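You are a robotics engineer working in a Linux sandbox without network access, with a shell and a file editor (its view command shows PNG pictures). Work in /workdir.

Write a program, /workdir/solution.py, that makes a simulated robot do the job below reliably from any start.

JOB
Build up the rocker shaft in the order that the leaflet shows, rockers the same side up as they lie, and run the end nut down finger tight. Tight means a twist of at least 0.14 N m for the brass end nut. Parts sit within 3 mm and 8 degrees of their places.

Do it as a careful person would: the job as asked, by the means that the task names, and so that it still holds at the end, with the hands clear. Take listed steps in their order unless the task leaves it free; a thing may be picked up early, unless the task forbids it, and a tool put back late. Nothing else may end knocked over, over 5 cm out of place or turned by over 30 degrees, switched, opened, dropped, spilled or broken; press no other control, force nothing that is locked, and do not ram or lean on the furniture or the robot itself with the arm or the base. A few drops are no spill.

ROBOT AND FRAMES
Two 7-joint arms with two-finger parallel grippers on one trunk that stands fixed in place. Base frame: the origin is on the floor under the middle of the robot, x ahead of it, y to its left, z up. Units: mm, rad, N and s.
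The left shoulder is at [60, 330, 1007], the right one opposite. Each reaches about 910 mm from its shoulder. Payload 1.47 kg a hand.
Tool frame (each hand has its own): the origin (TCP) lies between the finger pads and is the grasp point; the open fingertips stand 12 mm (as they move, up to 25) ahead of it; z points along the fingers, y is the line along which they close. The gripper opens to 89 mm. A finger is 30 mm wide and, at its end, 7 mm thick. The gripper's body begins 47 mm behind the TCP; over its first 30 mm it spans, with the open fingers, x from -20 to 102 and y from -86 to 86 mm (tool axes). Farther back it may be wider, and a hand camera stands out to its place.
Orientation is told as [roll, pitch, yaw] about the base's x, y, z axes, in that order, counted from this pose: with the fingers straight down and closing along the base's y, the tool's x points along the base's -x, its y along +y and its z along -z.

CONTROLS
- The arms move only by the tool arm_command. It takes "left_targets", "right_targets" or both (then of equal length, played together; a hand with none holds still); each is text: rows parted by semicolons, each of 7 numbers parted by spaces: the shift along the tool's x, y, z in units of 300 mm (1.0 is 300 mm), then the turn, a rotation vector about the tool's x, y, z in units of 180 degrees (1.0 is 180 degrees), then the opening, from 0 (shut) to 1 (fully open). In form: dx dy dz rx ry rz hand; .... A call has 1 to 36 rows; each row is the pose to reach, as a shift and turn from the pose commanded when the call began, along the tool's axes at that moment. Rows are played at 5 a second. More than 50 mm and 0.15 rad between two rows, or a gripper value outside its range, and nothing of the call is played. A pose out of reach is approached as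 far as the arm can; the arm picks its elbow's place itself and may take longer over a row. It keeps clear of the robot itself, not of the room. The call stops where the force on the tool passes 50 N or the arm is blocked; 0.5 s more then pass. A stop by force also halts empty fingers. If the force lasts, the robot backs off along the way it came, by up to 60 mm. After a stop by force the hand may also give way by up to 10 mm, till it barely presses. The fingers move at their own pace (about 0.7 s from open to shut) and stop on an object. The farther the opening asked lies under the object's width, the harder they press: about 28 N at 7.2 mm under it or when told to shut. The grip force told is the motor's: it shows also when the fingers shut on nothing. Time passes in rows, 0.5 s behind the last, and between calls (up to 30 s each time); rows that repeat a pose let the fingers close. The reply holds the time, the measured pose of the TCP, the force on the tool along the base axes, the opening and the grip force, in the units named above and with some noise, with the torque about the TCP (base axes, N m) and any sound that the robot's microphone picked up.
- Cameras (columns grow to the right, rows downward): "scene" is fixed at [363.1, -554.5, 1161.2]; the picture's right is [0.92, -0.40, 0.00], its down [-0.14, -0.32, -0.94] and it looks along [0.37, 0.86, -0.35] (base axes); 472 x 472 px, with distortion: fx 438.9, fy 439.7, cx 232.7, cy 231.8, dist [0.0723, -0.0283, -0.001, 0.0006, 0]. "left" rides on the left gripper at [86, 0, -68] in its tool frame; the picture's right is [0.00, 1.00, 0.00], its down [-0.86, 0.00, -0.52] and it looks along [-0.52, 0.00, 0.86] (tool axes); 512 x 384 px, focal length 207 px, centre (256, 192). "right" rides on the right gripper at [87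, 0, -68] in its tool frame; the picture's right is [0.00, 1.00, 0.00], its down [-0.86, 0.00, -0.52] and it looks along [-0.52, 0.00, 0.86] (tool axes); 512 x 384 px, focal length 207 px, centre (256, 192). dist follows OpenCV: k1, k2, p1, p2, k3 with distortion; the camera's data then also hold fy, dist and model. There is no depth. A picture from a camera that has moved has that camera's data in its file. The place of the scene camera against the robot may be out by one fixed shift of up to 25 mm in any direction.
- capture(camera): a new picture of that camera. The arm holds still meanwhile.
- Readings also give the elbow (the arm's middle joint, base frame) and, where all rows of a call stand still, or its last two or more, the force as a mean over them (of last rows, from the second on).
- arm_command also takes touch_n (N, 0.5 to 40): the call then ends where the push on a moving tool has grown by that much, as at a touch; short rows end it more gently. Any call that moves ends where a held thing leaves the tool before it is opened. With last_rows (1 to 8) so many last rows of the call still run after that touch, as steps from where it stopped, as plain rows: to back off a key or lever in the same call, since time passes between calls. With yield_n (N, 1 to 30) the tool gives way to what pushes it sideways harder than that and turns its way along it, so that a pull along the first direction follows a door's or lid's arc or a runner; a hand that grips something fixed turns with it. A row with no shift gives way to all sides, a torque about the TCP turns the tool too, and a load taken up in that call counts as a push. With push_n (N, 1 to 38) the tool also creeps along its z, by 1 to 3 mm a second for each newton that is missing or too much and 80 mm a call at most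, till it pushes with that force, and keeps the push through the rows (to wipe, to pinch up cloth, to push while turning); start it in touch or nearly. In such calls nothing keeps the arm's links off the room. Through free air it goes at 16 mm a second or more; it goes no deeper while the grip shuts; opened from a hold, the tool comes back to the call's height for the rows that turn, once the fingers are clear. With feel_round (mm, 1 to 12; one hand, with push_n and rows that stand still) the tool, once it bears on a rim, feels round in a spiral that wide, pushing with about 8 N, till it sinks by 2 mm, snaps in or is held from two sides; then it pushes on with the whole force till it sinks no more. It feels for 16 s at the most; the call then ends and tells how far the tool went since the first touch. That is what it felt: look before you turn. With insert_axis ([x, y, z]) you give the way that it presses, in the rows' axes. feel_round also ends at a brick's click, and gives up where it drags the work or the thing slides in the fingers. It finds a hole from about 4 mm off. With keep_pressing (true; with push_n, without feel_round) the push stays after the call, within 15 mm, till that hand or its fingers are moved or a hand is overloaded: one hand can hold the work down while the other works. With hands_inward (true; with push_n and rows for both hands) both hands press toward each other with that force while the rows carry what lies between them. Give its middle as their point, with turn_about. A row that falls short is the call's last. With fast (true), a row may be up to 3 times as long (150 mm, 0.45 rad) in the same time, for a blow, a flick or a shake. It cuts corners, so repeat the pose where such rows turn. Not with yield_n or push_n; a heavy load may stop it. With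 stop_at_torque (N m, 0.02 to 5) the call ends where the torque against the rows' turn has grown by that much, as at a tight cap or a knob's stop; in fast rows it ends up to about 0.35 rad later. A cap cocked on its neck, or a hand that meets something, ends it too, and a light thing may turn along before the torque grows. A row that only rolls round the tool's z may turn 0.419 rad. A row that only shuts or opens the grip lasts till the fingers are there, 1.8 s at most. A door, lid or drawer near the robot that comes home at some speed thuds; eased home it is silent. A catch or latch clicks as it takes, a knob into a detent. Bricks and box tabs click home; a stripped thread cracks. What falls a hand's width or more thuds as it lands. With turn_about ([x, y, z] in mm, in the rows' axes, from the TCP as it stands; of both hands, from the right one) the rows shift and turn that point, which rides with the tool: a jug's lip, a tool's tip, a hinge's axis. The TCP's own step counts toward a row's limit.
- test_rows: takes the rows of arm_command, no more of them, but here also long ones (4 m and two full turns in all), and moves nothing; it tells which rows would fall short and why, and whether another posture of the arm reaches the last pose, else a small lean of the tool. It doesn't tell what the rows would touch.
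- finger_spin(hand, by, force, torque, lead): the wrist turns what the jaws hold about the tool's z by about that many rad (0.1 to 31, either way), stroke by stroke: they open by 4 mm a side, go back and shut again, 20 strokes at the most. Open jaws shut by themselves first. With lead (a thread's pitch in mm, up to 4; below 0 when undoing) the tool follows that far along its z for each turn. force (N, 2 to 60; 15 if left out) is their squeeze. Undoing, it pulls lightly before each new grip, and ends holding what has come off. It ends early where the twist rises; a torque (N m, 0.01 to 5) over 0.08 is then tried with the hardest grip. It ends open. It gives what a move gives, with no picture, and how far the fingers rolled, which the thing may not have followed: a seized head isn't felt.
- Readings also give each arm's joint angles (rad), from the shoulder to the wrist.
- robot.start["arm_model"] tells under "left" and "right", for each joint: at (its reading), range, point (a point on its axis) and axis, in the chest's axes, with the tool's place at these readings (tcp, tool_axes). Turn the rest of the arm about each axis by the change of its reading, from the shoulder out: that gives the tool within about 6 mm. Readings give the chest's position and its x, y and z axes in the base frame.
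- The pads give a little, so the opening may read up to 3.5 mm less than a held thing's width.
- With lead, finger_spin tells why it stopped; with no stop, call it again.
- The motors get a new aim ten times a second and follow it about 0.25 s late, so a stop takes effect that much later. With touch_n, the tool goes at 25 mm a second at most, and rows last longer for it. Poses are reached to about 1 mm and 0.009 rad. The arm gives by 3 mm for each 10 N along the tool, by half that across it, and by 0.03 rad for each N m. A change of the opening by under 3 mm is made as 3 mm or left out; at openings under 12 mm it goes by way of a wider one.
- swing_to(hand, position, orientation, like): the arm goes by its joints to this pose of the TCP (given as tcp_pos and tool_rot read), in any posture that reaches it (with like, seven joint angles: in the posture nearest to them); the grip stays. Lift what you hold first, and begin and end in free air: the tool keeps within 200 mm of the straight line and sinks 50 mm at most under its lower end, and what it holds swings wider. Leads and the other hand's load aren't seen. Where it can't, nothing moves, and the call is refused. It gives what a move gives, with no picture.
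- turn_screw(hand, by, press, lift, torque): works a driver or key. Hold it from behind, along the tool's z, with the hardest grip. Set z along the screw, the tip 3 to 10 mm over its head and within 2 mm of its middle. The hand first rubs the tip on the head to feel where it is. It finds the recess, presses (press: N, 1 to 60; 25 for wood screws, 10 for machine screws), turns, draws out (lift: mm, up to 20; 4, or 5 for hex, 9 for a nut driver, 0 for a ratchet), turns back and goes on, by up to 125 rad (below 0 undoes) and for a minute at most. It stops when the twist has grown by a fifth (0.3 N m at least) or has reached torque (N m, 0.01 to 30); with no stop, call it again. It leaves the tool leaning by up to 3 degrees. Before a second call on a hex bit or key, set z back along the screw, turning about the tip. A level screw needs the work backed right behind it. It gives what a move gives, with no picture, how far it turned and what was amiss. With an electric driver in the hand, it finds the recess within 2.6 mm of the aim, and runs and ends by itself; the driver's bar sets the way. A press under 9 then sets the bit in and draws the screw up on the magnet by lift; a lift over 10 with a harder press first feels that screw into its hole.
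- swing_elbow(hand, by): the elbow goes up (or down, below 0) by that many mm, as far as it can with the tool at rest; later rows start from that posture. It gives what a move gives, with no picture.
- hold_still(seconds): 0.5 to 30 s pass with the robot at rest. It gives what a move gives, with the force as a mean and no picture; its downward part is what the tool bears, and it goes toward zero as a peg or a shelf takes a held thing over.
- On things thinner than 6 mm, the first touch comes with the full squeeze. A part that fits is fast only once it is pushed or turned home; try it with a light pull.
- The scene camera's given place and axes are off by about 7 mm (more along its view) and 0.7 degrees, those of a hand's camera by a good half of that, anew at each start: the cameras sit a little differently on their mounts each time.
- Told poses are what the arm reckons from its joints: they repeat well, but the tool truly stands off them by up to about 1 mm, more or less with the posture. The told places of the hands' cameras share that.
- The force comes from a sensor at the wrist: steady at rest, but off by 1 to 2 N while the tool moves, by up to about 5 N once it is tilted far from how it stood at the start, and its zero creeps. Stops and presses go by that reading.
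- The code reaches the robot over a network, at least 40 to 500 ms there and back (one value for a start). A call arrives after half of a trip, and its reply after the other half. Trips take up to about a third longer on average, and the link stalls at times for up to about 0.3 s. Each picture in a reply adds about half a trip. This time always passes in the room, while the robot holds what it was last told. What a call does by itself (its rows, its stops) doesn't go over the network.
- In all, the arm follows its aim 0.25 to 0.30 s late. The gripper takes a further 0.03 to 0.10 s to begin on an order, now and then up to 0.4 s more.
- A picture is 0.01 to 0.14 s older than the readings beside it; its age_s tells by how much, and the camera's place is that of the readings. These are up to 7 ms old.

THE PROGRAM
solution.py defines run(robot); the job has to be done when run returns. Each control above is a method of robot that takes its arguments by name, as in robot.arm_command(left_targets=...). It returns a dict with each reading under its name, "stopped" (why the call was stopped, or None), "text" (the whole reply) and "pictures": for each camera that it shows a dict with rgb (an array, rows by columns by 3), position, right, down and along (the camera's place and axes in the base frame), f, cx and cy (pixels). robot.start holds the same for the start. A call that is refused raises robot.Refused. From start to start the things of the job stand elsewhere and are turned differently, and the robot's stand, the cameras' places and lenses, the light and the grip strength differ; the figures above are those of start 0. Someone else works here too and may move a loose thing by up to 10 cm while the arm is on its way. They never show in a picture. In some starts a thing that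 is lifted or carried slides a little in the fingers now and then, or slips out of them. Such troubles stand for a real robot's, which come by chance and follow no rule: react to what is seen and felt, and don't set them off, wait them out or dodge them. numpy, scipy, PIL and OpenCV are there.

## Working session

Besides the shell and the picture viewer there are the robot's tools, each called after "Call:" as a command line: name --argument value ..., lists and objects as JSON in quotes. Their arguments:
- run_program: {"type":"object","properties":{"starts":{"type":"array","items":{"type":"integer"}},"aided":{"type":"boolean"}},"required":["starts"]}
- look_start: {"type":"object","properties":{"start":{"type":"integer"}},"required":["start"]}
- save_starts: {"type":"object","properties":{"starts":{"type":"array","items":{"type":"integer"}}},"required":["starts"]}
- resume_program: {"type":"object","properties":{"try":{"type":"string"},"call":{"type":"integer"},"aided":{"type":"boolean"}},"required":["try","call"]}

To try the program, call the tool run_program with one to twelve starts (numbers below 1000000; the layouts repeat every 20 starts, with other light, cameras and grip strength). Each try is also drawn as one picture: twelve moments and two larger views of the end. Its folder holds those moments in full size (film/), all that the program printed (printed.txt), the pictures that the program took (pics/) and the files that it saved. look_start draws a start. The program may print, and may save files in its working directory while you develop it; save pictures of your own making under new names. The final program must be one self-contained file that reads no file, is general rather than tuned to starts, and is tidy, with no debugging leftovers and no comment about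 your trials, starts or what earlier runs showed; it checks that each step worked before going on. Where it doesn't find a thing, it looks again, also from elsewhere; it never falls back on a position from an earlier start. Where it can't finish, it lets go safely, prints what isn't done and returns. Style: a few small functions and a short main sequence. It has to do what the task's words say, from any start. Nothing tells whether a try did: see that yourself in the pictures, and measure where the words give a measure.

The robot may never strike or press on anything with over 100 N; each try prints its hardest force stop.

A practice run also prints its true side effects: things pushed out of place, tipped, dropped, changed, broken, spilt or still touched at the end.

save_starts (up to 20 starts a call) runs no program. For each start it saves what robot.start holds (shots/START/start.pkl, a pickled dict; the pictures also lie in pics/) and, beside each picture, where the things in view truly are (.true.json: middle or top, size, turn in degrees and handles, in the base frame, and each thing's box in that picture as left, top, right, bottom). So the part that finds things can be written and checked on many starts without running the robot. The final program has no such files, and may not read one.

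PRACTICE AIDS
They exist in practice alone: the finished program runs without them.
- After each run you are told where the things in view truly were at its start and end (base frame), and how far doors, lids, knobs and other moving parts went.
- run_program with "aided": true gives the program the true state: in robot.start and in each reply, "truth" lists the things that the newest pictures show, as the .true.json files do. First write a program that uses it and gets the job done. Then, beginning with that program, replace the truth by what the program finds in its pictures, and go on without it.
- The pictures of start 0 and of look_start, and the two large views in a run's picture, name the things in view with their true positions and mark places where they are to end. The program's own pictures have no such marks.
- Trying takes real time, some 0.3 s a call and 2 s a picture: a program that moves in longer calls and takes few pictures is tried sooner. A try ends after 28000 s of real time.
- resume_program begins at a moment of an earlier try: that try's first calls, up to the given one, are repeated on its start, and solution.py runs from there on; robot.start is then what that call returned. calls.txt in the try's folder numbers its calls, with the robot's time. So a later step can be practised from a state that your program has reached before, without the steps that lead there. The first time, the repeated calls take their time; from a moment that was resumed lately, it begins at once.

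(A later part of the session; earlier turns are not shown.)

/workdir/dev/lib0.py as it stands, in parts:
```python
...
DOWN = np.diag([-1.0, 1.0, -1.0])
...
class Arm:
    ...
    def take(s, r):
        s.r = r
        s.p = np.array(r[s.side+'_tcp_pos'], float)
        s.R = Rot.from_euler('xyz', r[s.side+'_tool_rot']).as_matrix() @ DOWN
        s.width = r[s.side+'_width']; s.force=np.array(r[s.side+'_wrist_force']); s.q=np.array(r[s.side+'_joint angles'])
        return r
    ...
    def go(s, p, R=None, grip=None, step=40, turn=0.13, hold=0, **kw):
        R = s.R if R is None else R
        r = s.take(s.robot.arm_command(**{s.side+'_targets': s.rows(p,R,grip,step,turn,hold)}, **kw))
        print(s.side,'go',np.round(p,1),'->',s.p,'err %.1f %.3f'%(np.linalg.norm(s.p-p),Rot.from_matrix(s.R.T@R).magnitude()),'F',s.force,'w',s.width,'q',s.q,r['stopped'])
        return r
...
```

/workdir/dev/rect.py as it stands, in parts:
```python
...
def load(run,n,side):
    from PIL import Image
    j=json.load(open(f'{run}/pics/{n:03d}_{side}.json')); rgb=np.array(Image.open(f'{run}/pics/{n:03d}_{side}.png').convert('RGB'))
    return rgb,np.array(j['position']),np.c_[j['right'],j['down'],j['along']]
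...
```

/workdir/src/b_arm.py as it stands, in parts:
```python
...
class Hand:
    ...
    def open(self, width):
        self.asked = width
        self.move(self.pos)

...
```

Call:
run_program --starts '[6,7,8,9,10,11,12,13]' --aided true

```text
start 6: the program ran to its end; ended at 10 s after 4 calls; force stops 0; side effects: none; picture: runs/009_start6/film.png
truly, at the start (base frame, mm): black exhaust rocker middle [692.0, 405.0, 760.0], turned -82.0 degrees; alloy pedestal middle [700.0, 304.0, 762.0], turned -86.0 degrees; blue inlet rocker middle [767.0, -110.0, 760.0], turned -85.0 degrees; yellow spacer spring middle [620.0, -20.0, 767.0], turned -90.0 degrees; black exhaust rocker middle [621.0, 410.0, 760.0], turned -96.0 degrees; alloy pedestal middle [780.0, 311.0, 762.0], turned -95.0 degrees; blue inlet rocker middle [691.0, -105.0, 760.0], turned -98.0 degrees; yellow spacer spring middle [690.0, -20.0, 767.0], turned -90.0 degrees; black exhaust rocker middle [766.0, 410.0, 760.0], turned -94.0 degrees; alloy pedestal middle [620.0, 305.0, 762.0], turned -90.0 degrees; blue inlet rocker middle [622.0, -110.0, 760.0], turned -86.0 degrees; bronze thrust collar middle [765.0, -10.0, 757.0], turned -90.0 degrees; brass end nut middle [645.0, 45.0, 758.0], turned -90.0 degrees
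truly, at the end (base frame, mm): black exhaust rocker middle [692.0, 405.0, 760.0], turned -82.0 degrees; alloy pedestal middle [700.0, 304.0, 762.0], turned -86.0 degrees; blue inlet rocker middle [767.0, -110.0, 760.0], turned -85.0 degrees; yellow spacer spring middle [620.0, -20.0, 767.0], turned -90.0 degrees; black exhaust rocker middle [621.0, 410.0, 760.0], turned -96.0 degrees; alloy pedestal middle [780.0, 311.0, 762.0], turned -95.0 degrees; blue inlet rocker middle [691.0, -105.0, 760.0], turned -98.0 degrees; yellow spacer spring middle [690.0, -20.0, 767.0], turned -90.0 degrees; black exhaust rocker middle [766.0, 410.0, 760.0], turned -94.0 degrees; alloy pedestal middle [620.0, 305.0, 762.0], turned -90.0 degrees; blue inlet rocker middle [622.0, -110.0, 760.0], turned -86.0 degrees; bronze thrust collar middle [765.0, -10.0, 757.0], turned -90.0 degrees; brass end nut middle [645.0, 45.0, 758.0], turned -90.0 degrees; rocker shaft stand middle [685.0, 160.0, 884.0], turned -90.0 degrees

start 7: the program ran to its end; ended at 8 s after 4 calls; force stops 0; side effects: none; picture: runs/009_start7/film.png
truly, at the start (base frame, mm): black exhaust rocker middle [692.0, 406.0, 760.0], turned -82.0 degrees; alloy pedestal middle [700.0, 304.0, 762.0], turned -86.0 degrees; blue inlet rocker middle [767.0, -109.0, 760.0], turned -85.0 degrees; yellow spacer spring middle [620.0, -20.0, 767.0], turned -90.0 degrees; black exhaust rocker middle [621.0, 410.0, 760.0], turned -96.0 degrees; alloy pedestal middle [780.0, 311.0, 762.0], turned -95.0 degrees; blue inlet rocker middle [691.0, -105.0, 760.0], turned -98.0 degrees; yellow spacer spring middle [690.0, -20.0, 767.0], turned -90.0 degrees; black exhaust rocker middle [766.0, 410.0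, 760.0], turned -94.0 degrees; alloy pedestal middle [620.0, 305.0, 762.0], turned -90.0 degrees; blue inlet rocker middle [622.0, -109.0, 760.0], turned -86.0 degrees; bronze thrust collar middle [765.0, -10.0, 757.0], turned -90.0 degrees; brass end nut middle [645.0, 45.0, 758.0], turned -90.0 degrees
truly, at the end (base frame, mm): black exhaust rocker middle [692.0, 406.0, 760.0], turned -82.0 degrees; alloy pedestal middle [700.0, 304.0, 762.0], turned -86.0 degrees; blue inlet rocker middle [767.0, -109.0, 760.0], turned -85.0 degrees; yellow spacer spring middle [620.0, -20.0, 767.0], turned -90.0 degrees; black exhaust rocker middle [621.0, 410.0, 760.0], turned -96.0 degrees; alloy pedestal middle [780.0, 311.0, 762.0], turned -95.0 degrees; blue inlet rocker middle [691.0, -105.0, 760.0], turned -98.0 degrees; yellow spacer spring middle [690.0, -20.0, 767.0], turned -90.0 degrees; black exhaust rocker middle [766.0, 410.0, 760.0], turned -94.0 degrees; alloy pedestal middle [620.0, 305.0, 762.0], turned -90.0 degrees; blue inlet rocker middle [622.0, -109.0, 760.0], turned -86.0 degrees; bronze thrust collar middle [765.0, -10.0, 757.0], turned -90.0 degrees; brass end nut middle [645.0, 45.0, 758.0], turned -90.0 degrees; rocker shaft stand middle [685.0, 160.0, 884.0], turned -90.0 degrees

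start 8: the program ran to its end; ended at 570 s after 310 calls; force stops 0; side effects: none; picture: runs/009_start8/film.png
truly, at the start (base frame, mm): black exhaust rocker middle [692.0, 405.0, 760.0], turned -82.0 degrees; alloy pedestal middle [700.0, 304.0, 762.0], turned -86.0 degrees; blue inlet rocker middle [767.0, -110.0, 760.0], turned -85.0 degrees; yellow spacer spring middle [620.0, -20.0, 767.0], turned -90.0 degrees; black exhaust rocker middle [621.0, 410.0, 760.0], turned -96.0 degrees; alloy pedestal middle [780.0, 311.0, 762.0], turned -95.0 degrees; blue inlet rocker middle [691.0, -105.0, 760.0], turned -98.0 degrees; yellow spacer spring middle [690.0, -20.0, 767.0], turned -90.0 degrees; black exhaust rocker middle [766.0, 410.0, 760.0], turned -94.0 degrees; alloy pedestal middle [620.0, 305.0, 762.0], turned -90.0 degrees; blue inlet rocker middle [622.0, -110.0, 760.0], turned -86.0 degrees; bronze thrust collar middle [765.0, -10.0, 757.0], turned -90.0 degrees; brass end nut middle [645.0, 45.0, 758.0], turned -90.0 degrees; rocker shaft stand middle [685.0, 160.0, 884.0], turned -90.0 degrees; rocker job board middle [735.0, 160.0, 752.0], turned -90.0 degrees
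truly, at the end (base frame, mm): black exhaust rocker middle [686.0, 156.0, 868.0], turned -92.0 degrees; alloy pedestal middle [676.0, 161.0, 886.0], turned -93.0 degrees; blue inlet rocker middle [686.0, 156.0, 986.0], turned -95.0 degrees; yellow spacer spring middle [685.0, 160.0, 845.0], turned -92.0 degrees; black exhaust rocker middle [686.0, 155.0, 786.0], turned -93.0 degrees; alloy pedestal middle [675.0, 161.0, 968.0], turned -94.0 degrees; blue inlet rocker middle [686.0, 156.0, 904.0], turned -93.0 degrees; yellow spacer spring middle [685.0, 161.0, 927.0], turned -98.0 degrees; black exhaust rocker middle [686.0, 156.0, 950.0], turned -96.0 degrees; alloy pedestal middle [675.0, 160.0, 804.0], turned -91.0 degrees; blue inlet rocker middle [686.0, 156.0, 822.0], turned -94.0 degrees; bronze thrust collar middle [685.0, 160.0, 999.0], turned -79.0 degrees; rocker shaft stand middle [685.0, 160.0, 884.0], turned -90.0 degrees

start 9: the program ran to its end; ended at 13 s after 4 calls; force stops 0; side effects: none; picture: runs/009_start9/film.png
truly, at the start (base frame, mm): black exhaust rocker middle [692.0, 405.0, 760.0], turned -82.0 degrees; alloy pedestal middle [700.0, 304.0, 762.0], turned -86.0 degrees; blue inlet rocker middle [767.0, -110.0, 760.0], turned -85.0 degrees; yellow spacer spring middle [620.0, -20.0, 767.0], turned -90.0 degrees; black exhaust rocker middle [621.0, 410.0, 760.0], turned -96.0 degrees; alloy pedestal middle [780.0, 311.0, 762.0], turned -95.0 degrees; blue inlet rocker middle [691.0, -105.0, 760.0], turned -98.0 degrees; yellow spacer spring middle [690.0, -20.0, 767.0], turned -90.0 degrees; black exhaust rocker middle [766.0, 410.0, 760.0], turned -94.0 degrees; alloy pedestal middle [620.0, 305.0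, 762.0], turned -90.0 degrees; blue inlet rocker middle [622.0, -110.0, 760.0], turned -86.0 degrees; bronze thrust collar middle [765.0, -10.0, 757.0], turned -90.0 degrees; brass end nut middle [645.0, 45.0, 758.0], turned -90.0 degrees
truly, at the end (base frame, mm): black exhaust rocker middle [692.0, 405.0, 760.0], turned -82.0 degrees; alloy pedestal middle [700.0, 304.0, 762.0], turned -86.0 degrees; blue inlet rocker middle [767.0, -110.0, 760.0], turned -85.0 degrees; yellow spacer spring middle [620.0, -20.0, 767.0], turned -90.0 degrees; black exhaust rocker middle [621.0, 410.0, 760.0], turned -96.0 degrees; alloy pedestal middle [780.0, 311.0, 762.0], turned -95.0 degrees; blue inlet rocker middle [691.0, -105.0, 760.0], turned -98.0 degrees; yellow spacer spring middle [690.0, -20.0, 767.0], turned -90.0 degrees; black exhaust rocker middle [766.0, 410.0, 760.0], turned -94.0 degrees; alloy pedestal middle [620.0, 305.0, 762.0], turned -90.0 degrees; blue inlet rocker middle [622.0, -110.0, 760.0], turned -86.0 degrees; bronze thrust collar middle [765.0, -10.0, 757.0], turned -90.0 degrees; brass end nut middle [645.0, 45.0, 758.0], turned -90.0 degrees; rocker shaft stand middle [685.0, 160.0, 884.0], turned -90.0 degrees

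start 10: the program ran to its end; ended at 11 s after 6 calls; force stops 0; side effects: none; picture: runs/009_start10/film.png
truly, at the start (base frame, mm): black exhaust rocker middle [692.0, 405.0, 760.0], turned -82.0 degrees; alloy pedestal middle [700.0, 304.0, 762.0], turned -86.0 degrees; blue inlet rocker middle [767.0, -110.0, 760.0], turned -85.0 degrees; yellow spacer spring middle [620.0, -20.0, 767.0], turned -90.0 degrees; black exhaust rocker middle [621.0, 410.0, 760.0], turned -96.0 degrees; alloy pedestal middle [780.0, 311.0, 762.0], turned -95.0 degrees; blue inlet rocker middle [691.0, -105.0, 760.0], turned -98.0 degrees; yellow spacer spring middle [690.0, -20.0, 767.0], turned -90.0 degrees; black exhaust rocker middle [766.0, 410.0, 760.0], turned -94.0 degrees; alloy pedestal middle [620.0, 305.0, 762.0], turned -90.0 degrees; blue inlet rocker middle [622.0, -110.0, 760.0], turned -86.0 degrees; bronze thrust collar middle [765.0, -10.0, 757.0], turned -90.0 degrees; brass end nut middle [645.0, 45.0, 758.0], turned -90.0 degrees; rocker shaft stand middle [685.0, 160.0, 884.0], turned -90.0 degrees
truly, at the end (base frame, mm): black exhaust rocker middle [692.0, 405.0, 760.0], turned -82.0 degrees; alloy pedestal middle [700.0, 304.0, 762.0], turned -86.0 degrees; blue inlet rocker middle [767.0, -110.0, 760.0], turned -85.0 degrees; yellow spacer spring middle [620.0, -20.0, 767.0], turned -90.0 degrees; black exhaust rocker middle [621.0, 410.0, 760.0], turned -96.0 degrees; alloy pedestal middle [780.0, 311.0, 762.0], turned -95.0 degrees; blue inlet rocker middle [691.0, -105.0, 760.0], turned -98.0 degrees; yellow spacer spring middle [690.0, -20.0, 767.0], turned -90.0 degrees; black exhaust rocker middle [766.0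, 410.0, 760.0], turned -94.0 degrees; alloy pedestal middle [620.0, 305.0, 762.0], turned -90.0 degrees; blue inlet rocker middle [622.0, -110.0, 760.0], turned -86.0 degrees; bronze thrust collar middle [765.0, -10.0, 757.0], turned -90.0 degrees; brass end nut middle [645.0, 45.0, 758.0], turned -90.0 degrees; rocker shaft stand middle [685.0, 160.0, 884.0], turned -90.0 degrees; rocker job board middle [735.0, 160.0, 752.0], turned -90.0 degrees

start 11: the program ran to its end; ended at 12 s after 6 calls; force stops 0; side effects: none; picture: runs/009_start11/film.png
truly, at the start (base frame, mm): black exhaust rocker middle [692.0, 405.0, 760.0], turned -82.0 degrees; alloy pedestal middle [700.0, 304.0, 762.0], turned -86.0 degrees; blue inlet rocker middle [767.0, -110.0, 760.0], turned -85.0 degrees; yellow spacer spring middle [620.0, -20.0, 767.0], turned -90.0 degrees; black exhaust rocker middle [621.0, 410.0, 760.0], turned -96.0 degrees; alloy pedestal middle [780.0, 311.0, 762.0], turned -95.0 degrees; blue inlet rocker middle [691.0, -105.0, 760.0], turned -98.0 degrees; yellow spacer spring middle [690.0, -20.0, 767.0], turned -90.0 degrees; black exhaust rocker middle [766.0, 410.0, 760.0], turned -94.0 degrees; alloy pedestal middle [620.0, 305.0, 762.0], turned -90.0 degrees; blue inlet rocker middle [622.0, -110.0, 760.0], turned -86.0 degrees; bronze thrust collar middle [765.0, -10.0, 757.0], turned -90.0 degrees; brass end nut middle [645.0, 45.0, 758.0], turned -90.0 degrees; rocker shaft stand middle [685.0, 160.0, 884.0], turned -90.0 degrees
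truly, at the end (base frame, mm): black exhaust rocker middle [692.0, 405.0, 760.0], turned -82.0 degrees; alloy pedestal middle [700.0, 304.0, 762.0], turned -86.0 degrees; blue inlet rocker middle [767.0, -110.0, 760.0], turned -85.0 degrees; yellow spacer spring middle [620.0, -20.0, 767.0], turned -90.0 degrees; black exhaust rocker middle [621.0, 410.0, 760.0], turned -96.0 degrees; alloy pedestal middle [780.0, 311.0, 762.0], turned -95.0 degrees; blue inlet rocker middle [691.0, -105.0, 760.0], turned -98.0 degrees; yellow spacer spring middle [690.0, -20.0, 767.0], turned -90.0 degrees; black exhaust rocker middle [766.0, 410.0, 760.0], turned -94.0 degrees; alloy pedestal middle [620.0, 305.0, 762.0], turned -90.0 degrees; blue inlet rocker middle [622.0, -110.0, 760.0], turned -86.0 degrees; bronze thrust collar middle [765.0, -10.0, 757.0], turned -90.0 degrees; brass end nut middle [645.0, 45.0, 758.0], turned -90.0 degrees; rocker shaft stand middle [685.0, 160.0, 884.0], turned -90.0 degrees; rocker job board middle [735.0, 160.0, 752.0], turned -90.0 degrees

start 12: the program ran to its end; ended at 15 s after 6 calls; force stops 0; side effects: none; picture: runs/009_start12/film.png
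truly, at the start (base frame, mm): black exhaust rocker middle [692.0, 406.0, 760.0], turned -82.0 degrees; alloy pedestal middle [700.0, 304.0, 762.0], turned -86.0 degrees; blue inlet rocker middle [767.0, -109.0, 760.0], turned -85.0 degrees; yellow spacer spring middle [620.0, -20.0, 767.0], turned -90.0 degrees; black exhaust rocker middle [621.0, 410.0, 760.0], turned -96.0 degrees; alloy pedestal middle [780.0, 311.0, 762.0], turned -95.0 degrees; blue inlet rocker middle [691.0, -105.0, 760.0], turned -98.0 degrees; yellow spacer spring middle [690.0, -20.0, 767.0], turned -90.0 degrees; black exhaust rocker middle [766.0, 410.0, 760.0], turned -94.0 degrees; alloy pedestal middle [620.0, 305.0, 762.0], turned -90.0 degrees; blue inlet rocker middle [622.0, -109.0, 760.0], turned -86.0 degrees; bronze thrust collar middle [765.0, -10.0, 757.0], turned -90.0 degrees; brass end nut middle [645.0, 45.0, 758.0], turned -90.0 degrees; rocker shaft stand middle [685.0, 160.0, 884.0], turned -90.0 degrees; rocker job board middle [735.0, 160.0, 752.0], turned -90.0 degrees
truly, at the end (base frame, mm): black exhaust rocker middle [692.0, 406.0, 760.0], turned -82.0 degrees; alloy pedestal middle [700.0, 304.0, 762.0], turned -86.0 degrees; blue inlet rocker middle [767.0, -109.0, 760.0], turned -85.0 degrees; yellow spacer spring middle [620.0, -20.0, 767.0], turned -90.0 degrees; black exhaust rocker middle [621.0, 410.0, 760.0], turned -96.0 degrees; alloy pedestal middle [780.0, 311.0, 762.0], turned -95.0 degrees; blue inlet rocker middle [691.0, -105.0, 760.0], turned -98.0 degrees; yellow spacer spring middle [690.0, -20.0, 767.0], turned -90.0 degrees; black exhaust rocker middle [766.0, 410.0, 760.0], turned -94.0 degrees; alloy pedestal middle [620.0,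 305.0, 762.0], turned -90.0 degrees; blue inlet rocker middle [622.0, -109.0, 760.0], turned -86.0 degrees; bronze thrust collar middle [765.0, -10.0, 757.0], turned -90.0 degrees; brass end nut middle [645.0, 45.0, 758.0], turned -90.0 degrees; rocker shaft stand middle [685.0, 160.0, 884.0], turned -90.0 degrees; rocker job board middle [735.0, 160.0, 752.0], turned -90.0 degrees

start 13: the program ran to its end; ended at 17 s after 6 calls; force stops 0; side effects: none; picture: runs/009_start13/film.png
truly, at the start (base frame, mm): black exhaust rocker middle [692.0, 405.0, 760.0], turned -82.0 degrees; alloy pedestal middle [700.0, 304.0, 762.0], turned -86.0 degrees; blue inlet rocker middle [767.0, -110.0, 760.0], turned -85.0 degrees; yellow spacer spring middle [620.0, -20.0, 767.0], turned -90.0 degrees; black exhaust rocker middle [621.0, 410.0, 760.0], turned -96.0 degrees; alloy pedestal middle [780.0, 311.0, 762.0], turned -95.0 degrees; blue inlet rocker middle [691.0, -105.0, 760.0], turned -98.0 degrees; yellow spacer spring middle [690.0, -20.0, 767.0], turned -90.0 degrees; black exhaust rocker middle [766.0, 410.0, 760.0], turned -94.0 degrees; alloy pedestal middle [620.0, 305.0, 762.0], turned -90.0 degrees; blue inlet rocker middle [622.0, -110.0, 760.0], turned -86.0 degrees; bronze thrust collar middle [765.0, -10.0, 757.0], turned -90.0 degrees; brass end nut middle [645.0, 45.0, 758.0], turned -90.0 degrees; rocker shaft stand middle [685.0, 160.0, 884.0], turned -90.0 degrees
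truly, at the end (base frame, mm): black exhaust rocker middle [692.0, 405.0, 760.0], turned -82.0 degrees; alloy pedestal middle [700.0, 304.0, 762.0], turned -86.0 degrees; blue inlet rocker middle [767.0, -110.0, 760.0], turned -85.0 degrees; yellow spacer spring middle [620.0, -20.0, 767.0], turned -90.0 degrees; black exhaust rocker middle [621.0, 410.0, 760.0], turned -96.0 degrees; alloy pedestal middle [780.0, 311.0, 762.0], turned -95.0 degrees; blue inlet rocker middle [691.0, -105.0, 760.0], turned -98.0 degrees; yellow spacer spring middle [690.0, -20.0, 767.0], turned -90.0 degrees; black exhaust rocker middle [766.0, 410.0, 760.0], turned -94.0 degrees; alloy pedestal middle [620.0, 305.0, 762.0], turned -90.0 degrees; blue inlet rocker middle [622.0, -110.0, 760.0], turned -86.0 degrees; bronze thrust collar middle [765.0, -10.0, 757.0], turned -90.0 degrees; brass end nut middle [645.0, 45.0, 758.0], turned -90.0 degrees; rocker shaft stand middle [685.0, 160.0, 884.0], turned -90.0 degrees; rocker job board middle [735.0, 160.0, 752.0], turned -90.0 degrees
```

```bash
cd /workdir; for s in 10 12; do tail -n 7 runs/009_start$s/printed.txt | sed 's/ *$//' | cut -c1-200; done; grep -v '^   #' runs/009_start8/printed.txt | sed 's/ *$//' | cut -c1-250; grep -c feel_down runs/009_start8/printed.txt; sed -n 1,7p runs/009_start12/printed.txt | cut -c1-200
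```

```text
  File "solution.py", line 494, in go
    travel(bench, hand, joints)
    ~~~~~~^^^^^^^^^^^^^^^^^^^^^
  File "solution.py", line 463, in travel
    raise Trouble(f"the {hand.side} arm cannot reach far enough")
<run_path>.Trouble: the right arm cannot reach far enough
end t 11.1
  File "solution.py", line 494, in go
    travel(bench, hand, joints)
    ~~~~~~^^^^^^^^^^^^^^^^^^^^^
  File "solution.py", line 463, in travel
    raise Trouble(f"the {hand.side} arm cannot reach far enough")
<run_path>.Trouble: the right arm cannot reach far enough
end t 14.9
SEATED black rocker [([0.8, 0.0, 0.0], -3.0, 0.0)]
the pedestal did not come between the fingers; trying again
SEATED pedestal [([-1.0, -0.2, 0.0], -1.0, 1.0)]
SEATED blue rocker [([0.7, 0.0, 0.0], -2.0, 0.0)]
SEATED spring [([0.0, 0.0, 0.0], 0.0, 0.0)]
SEATED black rocker [([0.5, 0.0, 0.0], 0.0, 0.0)]
SEATED pedestal [([-1.0, 0.0, 0.0], 0.0, 1.0)]
SEATED blue rocker [([0.7, 0.0, 0.0], -2.0, 0.0)]
SEATED spring [([-1.0, 0.0, 0.0], 0.0, 0.0)]
SEATED black rocker [([1.6, 0.0, 0.0], -1.0, 0.0)]
SEATED pedestal [([-1.0, -0.2, -1.0], -1.0, 2.0)]
SEATED blue rocker [([0.8, 0.0, 0.0], -3.0, 0.0)]
SEATED collar [([0.0, 0.0, 0.0], 0.0, 0.0)]
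touch 4 [ 687.7  162.9 1041.7] [-0.4 -0.3  1.1] stopped in row 10 (left hand): the force on the tool changed by as much as was asked; the commanded pose now lies on the row's line, as far along as the tool got []
   TRUTH [('brass en', [688.0, 162.0, 1022.0], -90.0, 0), ('rocker s', [685.0, 160.0, 884.0], -90.0, 0)]
push [ 687.6  162.9 1041.7] [ 0.4 -0.4  2.3] None []
   TRUTH [('brass en', [688.0, 162.0, 1022.0], -90.0, 0), ('rocker s', [685.0, 160.0, 884.0], -90.0, 0)]
touch 3 [ 686.5  162.  1041.7] [-0.4 -0.3  1.2] stopped in row 11 (left hand): the force on the tool changed by as much as was asked; the commanded pose now lies on the row's line, as far along as the tool got []
   TRUTH [('brass en', [687.0, 161.0, 1022.0], -90.0, 0), ('rocker s', [685.0, 160.0, 884.0], -90.0, 0)]
push [ 685.5  161.3 1040.4] [-2.6  1.5  0.7] None []
   TRUTH [('brass en', [686.0, 160.0, 1021.0], -90.0, 0), ('rocker s', [686.0, 160.0, 884.0], -90.0, 0)]
touch 2 [ 685.9  161.2 1040.6] [ 1.1 -0.7 -2.1] stopped in row 9 (left hand): the force on the tool changed by as much as was asked; the commanded pose now lies on the row's line, as far along as the tool got []
   TRUTH [('brass en', [686.0, 160.0, 1021.0], -90.0, 0), ('rocker s', [686.0, 160.0, 884.0], -90.0, 0)]
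push [ 685.9  161.4 1040.7] [-0.3 -0.2  2.2] None []
   TRUTH [('brass en', [686.0, 161.0, 1021.0], -90.0, 0), ('rocker s', [686.0, 160.0, 884.0], -90.0, 0)]
touch 1 [ 685.8  161.2 1040.5] [ 1.9 -0.7  1.2] stopped in row 9 (left hand): the force on the tool changed by as much as was asked; the commanded pose now lies on the row's line, as far along as the tool got []
   TRUTH [('brass en', [686.0, 160.0, 1021.0], -90.0, 0), ('rocker s', [686.0, 160.0, 884.0], -90.0, 0)]
push [ 685.8  161.1 1040.5] [ 2.2 -0.6  2.8] None []
   TRUTH [('brass en', [686.0, 160.0, 1021.0], -90.0, 0), ('rocker s', [686.0, 160.0, 884.0], -90.0, 0)]
touch 0 [ 685.1  160.9 1040.7] [-2.   1.3 -2.7] stopped in row 10 (left hand): the force on the tool changed by as much as was asked; the commanded pose now lies on the row's line, as far along as the tool got []
   TRUTH [('brass en', [685.0, 160.0, 1021.0], -90.0, 0), ('rocker s', [685.0, 160.0, 884.0], -90.0, 0)]
push [ 684.9  160.2 1041.2] [-0.2  1.8  0.5] None []
   TRUTH [('brass en', [685.0, 159.0, 1022.0], -90.0, 1), ('rocker s', [685.0, 160.0, 884.0], -90.0, 0)]
touch 3 [ 682.6  162.4 1041.4] [-0.3 -0.2  1.3] stopped in row 11 (left hand): the force on the tool changed by as much as was asked; the commanded pose now lies on the row's line, as far along as the tool got []
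   TRUTH [('brass en', [683.0, 162.0, 1022.0], -90.0, 0), ('rocker s', [685.0, 160.0, 884.0], -90.0, 0)]
feel [ 686.   159.  1040.2] [-1.6  0.1  1.3] stopped in row 1 (left hand): it sank and bears again, or is held from two sides; the commanded pose is now the measured one ['the left tool went since the first touch: [3.2, -3.2, -1.1]']
   TRUTH [('brass en', [685.0, 160.0, 1021.0], -90.0, 0), ('rocker s', [685.0, 160.0, 884.0], -90.0, 0)]
spin [ 685.6  159.2 1038.6] [-0.1  0.   0.7] None ['fingers rolled: 7.994']
   TRUTH [('brass en', [685.0, 160.0, 1019.0], 171.0, 0), ('rocker s', [685.0, 160.0, 884.0], -90.0, 0)]
end t 570.0
4
   #1 t6 find_work>swing l swing p[420.0, 300.4, 1036.8] w88.7 F[0.4, -0.4, 0.0] q[-0.1, -0.7, 0.0, 2.6, 0.5, 0.9, 2.1]  
   #2 t12 find_work>swing r swing p[419.7, -300.3, 1036.5] w88.7 F[-0.1, 0.1, 0.0] q[-0.1, -0.7, 0.0, 2.6, 0.5, 0.9, 2.1]  
   #3 find_work picture
   #4 find_work picture
   #5 t15 survey>go>travel>swing r swing p[594.7, -39.6, 991.4] w88.7 F[0.2, 0.2, 0.5] q[0.5, 0.4, -0.0, 1.4, 0.1, 1.3, 2.0]  
   #6 survey picture
Traceback (most recent call last):
```

```bash
cd /workdir; cat > dev/track.py <<'EOF'
import pickle,sys
L=pickle.load(open(sys.argv[1]+'/log.pkl','rb'))
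last={}
for e in L:
    if not e['truth']: continue
    ch=[]
    for t in e['truth']:
        c=t['centre']
        if abs(c[0]-685)<20 and abs(c[1]-160)<15:
            k=(t['name'][:5],round(c[2]/4)*4 if 'brass' not in t['name'] else 0)
            if last.get(k)!=t['yaw']: ch.append('%s%d:%d'%(k[0][:3],k[1],t['yaw']+90)); last[k]=t['yaw']
    if ch: print(e['n'],e['who'],ch)
EOF
python dev/track.py runs/009_start8; tail -n 32 runs/009_start8/printed.txt | grep '#' | cut -c1-120 | tail -12
```

```text
3 find_work ['roc884:0']
34 inspect ['bla784:-3']
72 inspect ['all804:-1']
91 inspect ['blu824:-2']
109 inspect ['yel844:0']
128 inspect ['bla868:0']
146 inspect ['all888:0']
165 inspect ['blu904:-2']
183 inspect ['yel928:0']
202 inspect ['bla952:-1']
228 inspect ['all968:-1']
247 inspect ['blu984:-3']
264 inspect ['bro1000:0']
280 fit_nut>nut_test ['bra0:0']
305 fit_nut>nut_test ['bla868:-2', 'all888:-3', 'blu984:-5', 'yel844:-2', 'all968:-4', 'blu904:-3', 'yel928:-8', 'bla952:-6', 'blu824:-4', 'bro1000:11', 'bra0:261']
   #299 t528 fit_nut>nut_test l arm_c p[684.9, 160.2, 1041.2] w26.0 F[-0.2, 1.8, 0.5] q[0.3, 0.7, -0.1, 0.8, 0.1, 1.6, 2
   #300 t530 fit_nut>nut_test l arm_c p[684.3, 159.9, 1047.0] w26.0 F[-0.1, -0.3, 0.3] q[0.3, 0.7, -0.1, 0.8, 0.1, 1.6, 
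   #301 t531 fit_nut>nut_test l arm_c p[682.5, 162.3, 1052.7] w26.0 F[-0.2, -0.4, 0.3] q[0.3, 0.7, -0.1, 0.7, 0.1, 1.7, 
   #302 t534 fit_nut>nut_test l arm_c p[682.6, 162.4, 1041.4] w26.0 F[-0.3, -0.2, 1.3] q[0.3, 0.7, -0.1, 0.8, 0.1, 1.6, 
   #303 t540 fit_nut>nut_test>feel_down l arm_c p[686.0, 159.0, 1040.2] w26.0 F[-1.6, 0.1, 1.3] q[0.3, 0.7, -0.1, 0.8, 0
   #304 t560 fit_nut>nut_test l finge p[685.6, 159.2, 1038.6] w39.2 F[-0.1, 0.0, 0.7] q[0.0, 0.8, 0.5, 0.8, -0.4, 1.7, -
   #305 fit_nut>nut_test picture
   #306 t561 fit_nut>nut_test>open l arm_c p[685.6, 159.2, 1038.6] w50.4 F[-0.2, 0.0, 0.6] q[0.0, 0.8, 0.5, 0.8, -0.4, 1
   #307 t562 fit_nut>nut_test l arm_c p[686.0, 159.1, 1063.4] w50.4 F[-0.4, -0.1, 0.9] q[0.1, 0.9, 0.5, 0.5, -0.4, 1.8, 
   #308 t564 fit_nut>nut_test l arm_c p[585.7, 179.7, 1063.2] w50.4 F[-0.5, 0.1, 0.3] q[-0.2, 0.3, 0.6, 1.5, -0.2, 1.4, 
   #309 fit_nut>nut_test picture
   #310 t570 park>travel>swing l swing p[420.1, 299.6, 1036.8] w50.4 F[0.0, -0.1, 0.0] q[-0.1, -0.7, 0.0, 2.6, 0.5, 0.9,
```

```bash
cd /workdir; grep -E '^ *(27[7-9]|28[0-2])' runs/009_start8/calls.txt | cut -c1-120; cat > dev/e6.py <<'EOF'
def run(robot):
    print(list(robot.start.keys()))
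    A=Arm(robot,'left'); A.grip=0
    import builtins
    r=robot.capture(camera='right')
    def show(tag):
        print('>>',tag,A.p,A.force,A.r['stopped'] and A.r['stopped'][:70],[(t['name'][:3],t['yaw']+90) for t in sorted(A.r['truth'],key=lambda t:t['centre'][2]) if t['centre'][2]>770],[t['centre'] for t in A.r['truth'] if 'brass' in t['name'] or 'stand' in t['name']])
    p0=A.p.copy(); R=A.R; ax=(-R[2]).tolist()
    for off,rad,push in (((-2.1,2.1),3,4),((2.1,2.1),3,4),((0,-3),3,2),((-3,0),4,2),((1,0),2,4)):
        A.go(p0+[*off,0],R); A.go(p0+[*off,-25],R,step=1.5,touch_n=3); show('touch')
        A.go(A.p,R,push_n=push,feel_round=rad,insert_axis=ax); show('feel')
        p1=A.p.copy()
        A.go(A.p+[0,0,6],R); show('up')
    A.go(p1+[0,0,2],R); A.go(p1-[0,0,3],R,step=1,touch_n=3); show('touch')
    A.take(robot.finger_spin(hand='left',by=6,force=20,torque=0.2,lead=1.5)); show('spin')
    A.go(A.p+[1.5,0,0],grip=39)
    A.take(robot.finger_spin(hand='left',by=9,force=20,torque=0.2,lead=1.5)); show('spin off')
    A.go(A.p+[0,-2.5,0],grip=39)
    A.take(robot.finger_spin(hand='left',by=9,force=20,torque=0.2,lead=1.5)); show('spin off')
    print(' '*2500)
EOF
cat dev/lib0.py dev/e6.py > solution.py
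```

```text
277 510.0 s arm_command
278 510.9 s arm_command
279 512.7 s arm_command
280 513.6 s arm_command
281 516.0 s arm_command
282 517.0 s arm_command
```

Call:
resume_program --try "runs/009_start8" --call 279 --aided true

```text
start 8: the program ran to its end; ended at 691 s after 28 calls; force stops 0; side effects: none; picture: runs/010_start8/film.png
truly, at the start (base frame, mm): black exhaust rocker middle [692.0, 405.0, 760.0], turned -82.0 degrees; alloy pedestal middle [700.0, 304.0, 762.0], turned -86.0 degrees; blue inlet rocker middle [767.0, -110.0, 760.0], turned -85.0 degrees; yellow spacer spring middle [620.0, -20.0, 767.0], turned -90.0 degrees; black exhaust rocker middle [621.0, 410.0, 760.0], turned -96.0 degrees; alloy pedestal middle [780.0, 311.0, 762.0], turned -95.0 degrees; blue inlet rocker middle [691.0, -105.0, 760.0], turned -98.0 degrees; yellow spacer spring middle [690.0, -20.0, 767.0], turned -90.0 degrees; black exhaust rocker middle [766.0, 410.0, 760.0], turned -94.0 degrees; alloy pedestal middle [620.0, 305.0, 762.0], turned -90.0 degrees; blue inlet rocker middle [622.0, -110.0, 760.0], turned -86.0 degrees; bronze thrust collar middle [765.0, -10.0, 757.0], turned -90.0 degrees; brass end nut middle [645.0, 45.0, 758.0], turned -90.0 degrees; rocker shaft stand middle [685.0, 160.0, 884.0], turned -90.0 degrees; rocker job board middle [735.0, 160.0, 752.0], turned -90.0 degrees
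truly, at the end (base frame, mm): black exhaust rocker middle [687.0, 154.0, 868.0], turned -91.0 degrees; alloy pedestal middle [677.0, 158.0, 886.0], turned -85.0 degrees; blue inlet rocker middle [686.0, 154.0, 986.0], turned -106.0 degrees; yellow spacer spring middle [686.0, 158.0, 845.0], turned -91.0 degrees; black exhaust rocker middle [687.0, 154.0, 786.0], turned -93.0 degrees; alloy pedestal middle [676.0, 157.0, 968.0], turned -80.0 degrees; blue inlet rocker middle [687.0, 154.0, 904.0], turned -89.0 degrees; yellow spacer spring middle [686.0, 159.0, 927.0], turned -89.0 degrees; black exhaust rocker middle [687.0, 154.0, 950.0], turned -91.0 degrees; alloy pedestal middle [676.0, 159.0, 804.0], turned -90.0 degrees; blue inlet rocker middle [687.0, 154.0, 822.0], turned -91.0 degrees; bronze thrust collar middle [686.0, 159.0, 999.0], turned -95.0 degrees; brass end nut middle [686.0, 159.0, 1015.0], turned -26.0 degrees; rocker shaft stand middle [686.0, 159.0, 884.0], turned -90.0 degrees; rocker job board middle [735.0, 160.0, 752.0], turned -90.0 degrees; rocker shaft leaflet middle [1047.0, 114.0, 873.0], turned -82.0 degrees
```

```bash
cd /workdir; grep -E '^>>|^\[' runs/010_start8/printed.txt | sed "s/[',]//g; s/stopped in row//" | cut -c1-330
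```

```text
[stopped text t left_tcp_pos left_tool_rot left_wrist_force left_moment left_width left_finger_force left_joint angles left_elbow right_tcp_pos right_tool_rot right_wrist_force right_moment right_width right_finger_force right_joint angles right_elbow "left joints allow a turn about the tools z of" chest position chest axes trut
>> touch [ 684.8  164.  1041.4] [-0.3 -0.2  1.4]  7 (left hand): the force on the tool changed by as much [(bla -2.0) (all 0.0) (blu 0.0) (yel -1.0) (bla -1.0) (roc 8.0) (roc 0.0) (all 0.0) (blu -1.0) (yel 0.0) (bla -3.0) (all 4.0) (blu -18.0) (bro 0.0) (bra 0.0)] [[685.0 163.0 1022.0] [685.0 160.0 884.0]]
>> feel [ 684.9  161.3 1040.3] [-0.2 -0.3  1.6]  1 (left hand): it sank and bears again or is held from [(bla -3.0) (all 0.0) (blu 0.0) (yel -1.0) (bla -1.0) (roc 8.0) (roc 0.0) (all -1.0) (blu 0.0) (yel 1.0) (bla -2.0) (all 2.0) (blu -21.0) (bro -10.0) (bra 0.0)] [[685.0 160.0 1021.0] [685.0 160.0 884.0]]
>> up [ 685.2  160.8 1048. ] [-0.4 -0.1  1.7] None [(bla -3.0) (all 0.0) (blu 0.0) (yel -1.0) (bla -1.0) (roc 8.0) (roc 0.0) (all -1.0) (blu 0.0) (yel 1.0) (bla -2.0) (all 2.0) (blu -21.0) (bro -10.0) (bra 0.0)] [[686.0 160.0 1029.0] [685.0 160.0 884.0]]
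>> touch [ 689.3  164.5 1041.1] [ 0.  -0.1  1. ]  5 (left hand): the force on the tool changed by as much [(bla -3.0) (all 0.0) (blu 0.0) (yel -1.0) (bla -1.0) (roc 8.0) (roc 0.0) (all -1.0) (blu 0.0) (yel 1.0) (bla -2.0) (all 2.0) (blu -21.0) (bro -10.0) (bra 0.0)] [[689.0 164.0 1022.0] [685.0 160.0 884.0]]
>> feel [ 686.   161.5 1040.2] [-0.2  0.5  1.4]  1 (left hand): it sank and bears again or is held from [(bla -3.0) (all 0.0) (blu 0.0) (yel -1.0) (bla -1.0) (roc 8.0) (roc 0.0) (all -2.0) (blu 0.0) (yel 2.0) (bla -2.0) (all 4.0) (blu -22.0) (bro -4.0) (bra 0.0)] [[686.0 160.0 1021.0] [686.0 160.0 884.0]]
>> up [ 685.8  161.5 1045. ] [-0.3 -0.2  0.4] None [(bla -3.0) (all 0.0) (blu 0.0) (yel -1.0) (bla -1.0) (roc 8.0) (roc 0.0) (all -2.0) (blu 0.0) (yel 2.0) (bla -2.0) (all 4.0) (blu -22.0) (bro -4.0) (bra 1.0)] [[686.0 160.0 1026.0] [686.0 160.0 884.0]]
>> touch [ 686.9  158.9 1041.1] [-0.4  0.1  1.2]  7 (left hand): the force on the tool changed by as much [(bla -3.0) (all 0.0) (blu 0.0) (yel -1.0) (bla -1.0) (roc 8.0) (roc 0.0) (all -2.0) (blu 0.0) (yel 2.0) (bla -2.0) (all 4.0) (blu -22.0) (bro -4.0) (bra 0.0)] [[687.0 158.0 1022.0] [686.0 160.0 884.0]]
>> feel [ 686.1  160.9 1039.8] [-2.2  2.   2.1] None [(bla -3.0) (all 0.0) (blu 0.0) (yel 0.0) (bla 0.0) (roc 8.0) (roc 0.0) (all 0.0) (blu 0.0) (yel 2.0) (bla -1.0) (all 8.0) (blu -18.0) (bro -5.0) (bra 1.0)] [[687.0 159.0 1021.0] [686.0 159.0 884.0]]
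>> up [ 686.7  159.4 1044.3] [-0.5  0.   0.1] None [(bla -3.0) (all 0.0) (blu 0.0) (yel 0.0) (bla 0.0) (roc 8.0) (roc 0.0) (all 0.0) (blu 0.0) (yel 2.0) (bla -1.0) (all 8.0) (blu -18.0) (bro -5.0) (bra 1.0)] [[687.0 158.0 1025.0] [686.0 159.0 884.0]]
>> touch [ 684.8  161.6 1039.9] [ 4.  -1.  -0.6]  7 (left hand): the force on the tool changed by as much [(bla -3.0) (all 0.0) (blu -1.0) (yel -2.0) (bla -2.0) (roc 8.0) (roc 0.0) (all 0.0) (blu 1.0) (yel 2.0) (bla -1.0) (all 10.0) (blu -18.0) (bro -5.0) (bra 0.0)] [[686.0 160.0 1021.0] [686.0 160.0 884.0]]
>> feel [ 684.   161.7 1039.7] [ 4.9 -0.5  2.2] None [(bla -3.0) (all 0.0) (blu -1.0) (yel -2.0) (bla -2.0) (roc 8.0) (roc 0.0) (all 0.0) (blu 1.0) (yel 2.0) (bla -1.0) (all 10.0) (blu -18.0) (bro -6.0) (bra -2.0)] [[685.0 160.0 1021.0] [686.0 160.0 884.0]]
>> up [ 682.5  160.8 1045.7] [-0.2 -0.1  0.3] None [(bla -3.0) (all 0.0) (blu -1.0) (yel -2.0) (bla -2.0) (roc 8.0) (roc 0.0) (all 0.0) (blu 1.0) (yel 2.0) (bla -1.0) (all 10.0) (blu -18.0) (bro -6.0) (bra 0.0)] [[684.0 158.0 1027.0] [686.0 160.0 884.0]]
>> touch [ 688.   161.7 1040.5] [ 0.1 -0.1  0.9]  7 (left hand): the force on the tool changed by as much [(bla -3.0) (all 0.0) (blu -1.0) (yel -2.0) (bla -2.0) (roc 8.0) (roc 0.0) (all 0.0) (blu 1.0) (yel 2.0) (bla -1.0) (all 10.0) (blu -18.0) (bro -6.0) (bra 0.0)] [[689.0 159.0 1022.0] [686.0 160.0 884.0]]
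>> feel [ 684.4  162.3 1039.2] [-1.3  0.1  1.1]  1 (left hand): it sank and bears again or is held from [(bla -3.0) (all 0.0) (blu -1.0) (yel -1.0) (bla -1.0) (roc 8.0) (roc 0.0) (all 5.0) (blu 1.0) (yel 1.0) (bla -1.0) (all 10.0) (blu -16.0) (bro -5.0) (bra 1.0)] [[686.0 159.0 1021.0] [686.0 159.0 884.0]]
>> up [ 685.   162.3 1048. ] [-1.1  0.2  2. ] None [(bla -3.0) (all 0.0) (blu -1.0) (yel -1.0) (bla -1.0) (roc 8.0) (roc 0.0) (all 5.0) (blu 1.0) (yel 1.0) (bla -1.0) (all 10.0) (blu -16.0) (bro -5.0) (bra 1.0)] [[686.0 159.0 1029.0] [686.0 159.0 884.0]]
>> touch [ 684.6  162.3 1039.3] [-1.1  0.4  1.8]  4 (left hand): the force on the tool changed by as much [(bla -3.0) (all 0.0) (blu -1.0) (yel -1.0) (bla -1.0) (roc 8.0) (roc 0.0) (all 5.0) (blu 1.0) (yel 1.0) (bla -1.0) (all 10.0) (blu -16.0) (bro -5.0) (bra 1.0)] [[686.0 159.0 1021.0] [686.0 159.0 884.0]]
>> spin [ 685.7  159.8 1038. ] [-0.3 -0.3  0.8] None [(bla -3.0) (all 0.0) (blu -1.0) (yel -1.0) (bla -1.0) (roc 8.0) (roc 0.0) (all 5.0) (blu 1.0) (yel 1.0) (bla -1.0) (all 10.0) (blu -16.0) (bro -5.0) (bra 17.0)] [[686.0 159.0 1019.0] [686.0 159.0 884.0]]
>> spin off [ 685.7  159.6 1036.7] [-0.3 -0.1  1.1] None [(bla -3.0) (all 0.0) (blu -1.0) (yel -1.0) (bla -1.0) (roc 8.0) (roc 0.0) (all 5.0) (blu 1.0) (yel 1.0) (bla -1.0) (all 10.0) (blu -16.0) (bro -5.0) (bra 220.0)] [[686.0 159.0 1017.0] [686.0 159.0 884.0]]
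>> spin off [ 685.   159.9 1034.2] [-0.3 -0.2  0.8] None [(bla -3.0) (all 0.0) (blu -1.0) (yel -1.0) (bla -1.0) (roc 8.0) (roc 0.0) (all 5.0) (blu 1.0) (yel 1.0) (bla -1.0) (all 10.0) (blu -16.0) (bro -5.0) (bra 64.0)] [[686.0 159.0 1015.0] [686.0 159.0 884.0]]
```

```bash
cd /workdir; grep -E '#27[7-9]|#28[01]' runs/009_start8/printed.txt | cut -c1-120; grep -E '^ *(26[0-9]) ' runs/009_start8/calls.txt | tr '\n' ';'; head -5 runs/009_start8/calls.txt; wc -l runs/009_start8/calls.txt; grep -E '#(279|28[0-9]|29[0-9]) ' runs/009_start8/printed.txt | cut -c1-100 | sed 's/fit_nut>nut_test//'
```

```text
   #277 t497 fit_nut>bring_over_shaft>travel>swing l swing p[603.5, 45.4, 1051.8] w26.0 F[-0.1, 0.1, 0.1] q[0.5, 0.5, -0
   #278 t499 fit_nut>bring_over_shaft>travel>swing l swing p[578.5, 189.0, 1052.7] w26.0 F[-0.1, -0.3, 0.3] q[0.3, 0.2, 
   #279 t500 fit_nut>bring_over_shaft l arm_c p[684.7, 160.2, 1053.0] w26.0 F[-0.1, 0.0, 1.3] q[0.3, 0.8, -0.1, 0.7, 0.0
   #280 fit_nut>nut_test picture
   #281 t502 fit_nut>nut_test l arm_c p[687.6, 162.9, 1051.9] w26.0 F[-0.3, -0.2, 0.5] q[0.3, 0.8, -0.1, 0.6, 0.0, 1.7, 
260 486.8 s swing_to;261 488.2 s swing_to;262 489.1 s arm_command;263 489.3 s capture;264 490.5 s arm_command;265 493.1 s arm_command;266 494.2 s arm_command;267 495.9 s arm_command;268 497.4 s swing_to;269 498.9 s swing_to;1 1.9 s swing_to
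2 3.6 s swing_to
3 3.9 s capture
4 4.2 s capture
5 7.4 s swing_to
301 runs/009_start8/calls.txt
   #279 t500 fit_nut>bring_over_shaft l arm_c p[684.7, 160.2, 1053.0] w26.0 F[-0.1, 0.0, 1.3] q[0.3,
   #280  picture
   #281 t502  l arm_c p[687.6, 162.9, 1051.9] w26.0 F[-0.3, -0.2, 0.5] q[0.3, 0.8, -
   #282 t504  l arm_c p[687.7, 162.9, 1041.7] w26.0 F[-0.4, -0.3, 1.1] q[0.3, 0.8, -
   #283 t505  l arm_c p[687.6, 162.9, 1041.7] w26.0 F[0.4, -0.4, 2.3] q[0.3, 0.8, -0
   #284 t506  l arm_c p[688.1, 163.8, 1046.3] w26.0 F[-0.2, 0.1, -0.3] q[0.3, 0.8, -
   #285 t507  l arm_c p[686.0, 162.0, 1053.1] w26.0 F[0.0, 0.0, 0.3] q[0.3, 0.8, -0.
   #286 t510  l arm_c p[686.5, 162.0, 1041.7] w26.0 F[-0.4, -0.3, 1.2] q[0.3, 0.7, -
   #287 t511  l arm_c p[685.5, 161.3, 1040.4] w26.0 F[-2.6, 1.5, 0.7] q[0.3, 0.7, -0
   #288 t513  l arm_c p[686.6, 162.0, 1048.3] w26.0 F[-0.2, 0.0, 0.0] q[0.3, 0.8, -0
   #289 t514  l arm_c p[686.7, 161.9, 1051.5] w26.0 F[-0.3, -0.2, 0.0] q[0.3, 0.8, -
   #290 t516  l arm_c p[685.9, 161.2, 1040.6] w26.0 F[1.1, -0.7, -2.1] q[0.3, 0.7, -
   #291 t517  l arm_c p[685.9, 161.4, 1040.7] w26.0 F[-0.3, -0.2, 2.2] q[0.3, 0.7, -
   #292 t518  l arm_c p[685.8, 161.1, 1046.1] w26.0 F[-0.3, -0.4, 0.3] q[0.3, 0.7, -
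   #293 t520  l arm_c p[685.8, 161.0, 1051.7] w26.0 F[-0.1, -0.2, 0.5] q[0.3, 0.8, -
   #294 t522  l arm_c p[685.8, 161.2, 1040.5] w26.0 F[1.9, -0.7, 1.2] q[0.3, 0.7, -0
   #295 t523  l arm_c p[685.8, 161.1, 1040.5] w26.0 F[2.2, -0.6, 2.8] q[0.3, 0.7, -0
   #296 t524  l arm_c p[686.4, 161.4, 1045.5] w26.0 F[0.1, 0.2, 0.4] q[0.3, 0.7, -0.
   #297 t525  l arm_c p[683.4, 160.4, 1053.1] w26.0 F[-0.3, -0.3, 0.2] q[0.3, 0.8, -
   #298 t528  l arm_c p[685.1, 160.9, 1040.7] w26.0 F[-2.0, 1.3, -2.7] q[0.3, 0.7, -
   #299 t528  l arm_c p[684.9, 160.2, 1041.2] w26.0 F[-0.2, 1.8, 0.5] q[0.3, 0.7, -0
```

```bash
cd /workdir; grep -h REFUSED runs/00[89]*/printed.txt | cut -c1-260 | head -12; cat > dev/e7.py <<'EOF'
def run(robot):
    A=Arm(robot,'left'); A.grip=0
    r=robot.capture(camera='right')
    def show(tag):
        print('>>',tag,A.p,A.force,A.r['stopped'] and A.r['stopped'][:90],[t['yaw']+90 for t in sorted(A.r['truth'],key=lambda t:t['centre'][2]) if t['centre'][2]>900],[(t['centre'],t['tilt']) for t in A.r['truth'] if 'brass' in t['name']])
    p0=np.array([685.2,160.3,1053.]); R=A.R
    rng=np.random.default_rng(0); cmd=None; E=[]
    swing(A,p0+[-60,0,0],R,A.q.tolist()); cmd=p0+[-60,0,0]; E.append(A.p-cmd)
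    for k in range(24):
        d=rng.normal(size=3)*[1,1,.3]; d*=[20,20,3,3,1,0][k%6]/np.linalg.norm(d)
        if cmd[2]+d[2]>1055 or cmd[2]+d[2]<1045: d[2]*=-1
        if abs(cmd[0]+d[0]-625)>30: d[0]*=-1
        A.take(robot.arm_command(left_targets=' '.join('%.6f'%x for x in [*(R.T@d/300),0,0,0,0]))); cmd=cmd+d; E.append(A.p-cmd)
    print('>> err',np.round(E,1).tolist())
    for off in ((0,-2),(3,0),(-2.5,2.5)):
        A.go(p0+[*off,0],R,grip=0); A.go(p0+[*off,-7],R); A.go(p0+[*off,-16],R,step=0.6,touch_n=2); show('touch')
        A.take(robot.finger_spin(hand='left',by=5,force=20,torque=0.2,lead=1.5)); show('spin')
        A.take(robot.finger_spin(hand='left',by=-9,force=20,lead=-1.5)); show('undo')
        A.go(A.p+[0,0,5],grip=0); show('up')
        R=A.R
    print(' '*2500)
def swing(A,p,R,like):
    r=A.take(A.robot.swing_to(hand=A.side,position=[float(x) for x in p],orientation=[float(x) for x in Rot.from_matrix(R@DOWN).as_euler('xyz')],like=like))
EOF
cat dev/lib0.py dev/e7.py > solution.py
```

```text
   #191 _run_module_as_main>_run_code>bring_over_shaft>travel>swing REFUSED it found no way there; nothing moved
   #189 _run_module_as_main>_run_code>bring_over_shaft>travel>swing REFUSED it found no way there; nothing moved
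   #55 bring_over_shaft>travel>swing REFUSED it found no way there; nothing moved
   #57 bring_over_shaft>travel>swing REFUSED it found no way there; nothing moved
   #58 bring_over_shaft>travel>swing REFUSED it found no way there; nothing moved
   #60 bring_over_shaft>travel>swing REFUSED it found no way there; nothing moved
   #62 bring_over_shaft>travel>swing REFUSED it found no way there; nothing moved
   #214 bring_over_shaft>travel>swing REFUSED it found no way there; nothing moved
   #215 bring_over_shaft>travel>swing REFUSED it found no way there; nothing moved
   #217 bring_over_shaft>travel>swing REFUSED it found no way there; nothing moved
   #219 bring_over_shaft>travel>swing REFUSED it found no way there; nothing moved
```

Call:
resume_program --try "runs/009_start8" --call 270 --aided true

```text
start 8: the program ran to its end; ended at 634 s after 44 calls; force stops 0; side effects: none; picture: runs/011_start8/film.png
truly, at the start (base frame, mm): black exhaust rocker middle [692.0, 405.0, 760.0], turned -82.0 degrees; alloy pedestal middle [700.0, 304.0, 762.0], turned -86.0 degrees; blue inlet rocker middle [767.0, -110.0, 760.0], turned -85.0 degrees; yellow spacer spring middle [620.0, -20.0, 767.0], turned -90.0 degrees; black exhaust rocker middle [621.0, 410.0, 760.0], turned -96.0 degrees; alloy pedestal middle [780.0, 311.0, 762.0], turned -95.0 degrees; blue inlet rocker middle [691.0, -105.0, 760.0], turned -98.0 degrees; yellow spacer spring middle [690.0, -20.0, 767.0], turned -90.0 degrees; black exhaust rocker middle [766.0, 410.0, 760.0], turned -94.0 degrees; alloy pedestal middle [620.0, 305.0, 762.0], turned -90.0 degrees; blue inlet rocker middle [622.0, -110.0, 760.0], turned -86.0 degrees; bronze thrust collar middle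 [765.0, -10.0, 757.0], turned -90.0 degrees; brass end nut middle [645.0, 45.0, 758.0], turned -90.0 degrees; rocker shaft stand middle [685.0, 160.0, 884.0], turned -90.0 degrees; rocker job board middle [735.0, 160.0, 752.0], turned -90.0 degrees
truly, at the end (base frame, mm): black exhaust rocker middle [686.0, 154.0, 868.0], turned -91.0 degrees; alloy pedestal middle [675.0, 158.0, 886.0], turned -87.0 degrees; blue inlet rocker middle [685.0, 154.0, 986.0], turned -107.0 degrees; yellow spacer spring middle [685.0, 159.0, 845.0], turned -91.0 degrees; black exhaust rocker middle [686.0, 154.0, 786.0], turned -93.0 degrees; alloy pedestal middle [676.0, 158.0, 968.0], turned -85.0 degrees; blue inlet rocker middle [686.0, 154.0, 904.0], turned -90.0 degrees; yellow spacer spring middle [685.0, 159.0, 927.0], turned -89.0 degrees; black exhaust rocker middle [686.0, 154.0, 950.0], turned -90.0 degrees; alloy pedestal middle [675.0, 158.0, 804.0], turned -90.0 degrees; blue inlet rocker middle [686.0, 154.0, 822.0], turned -91.0 degrees; bronze thrust collar middle [685.0, 159.0, 999.0], turned -97.0 degrees; brass end nut middle [873.0, 223.0, 758.0], turned -102.0 degrees; rocker shaft stand middle [685.0, 159.0, 884.0], turned -90.0 degrees; rocker job board middle [735.0, 160.0, 752.0], turned -90.0 degrees; rocker shaft leaflet middle [1047.0, 114.0, 873.0], turned -82.0 degrees
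```

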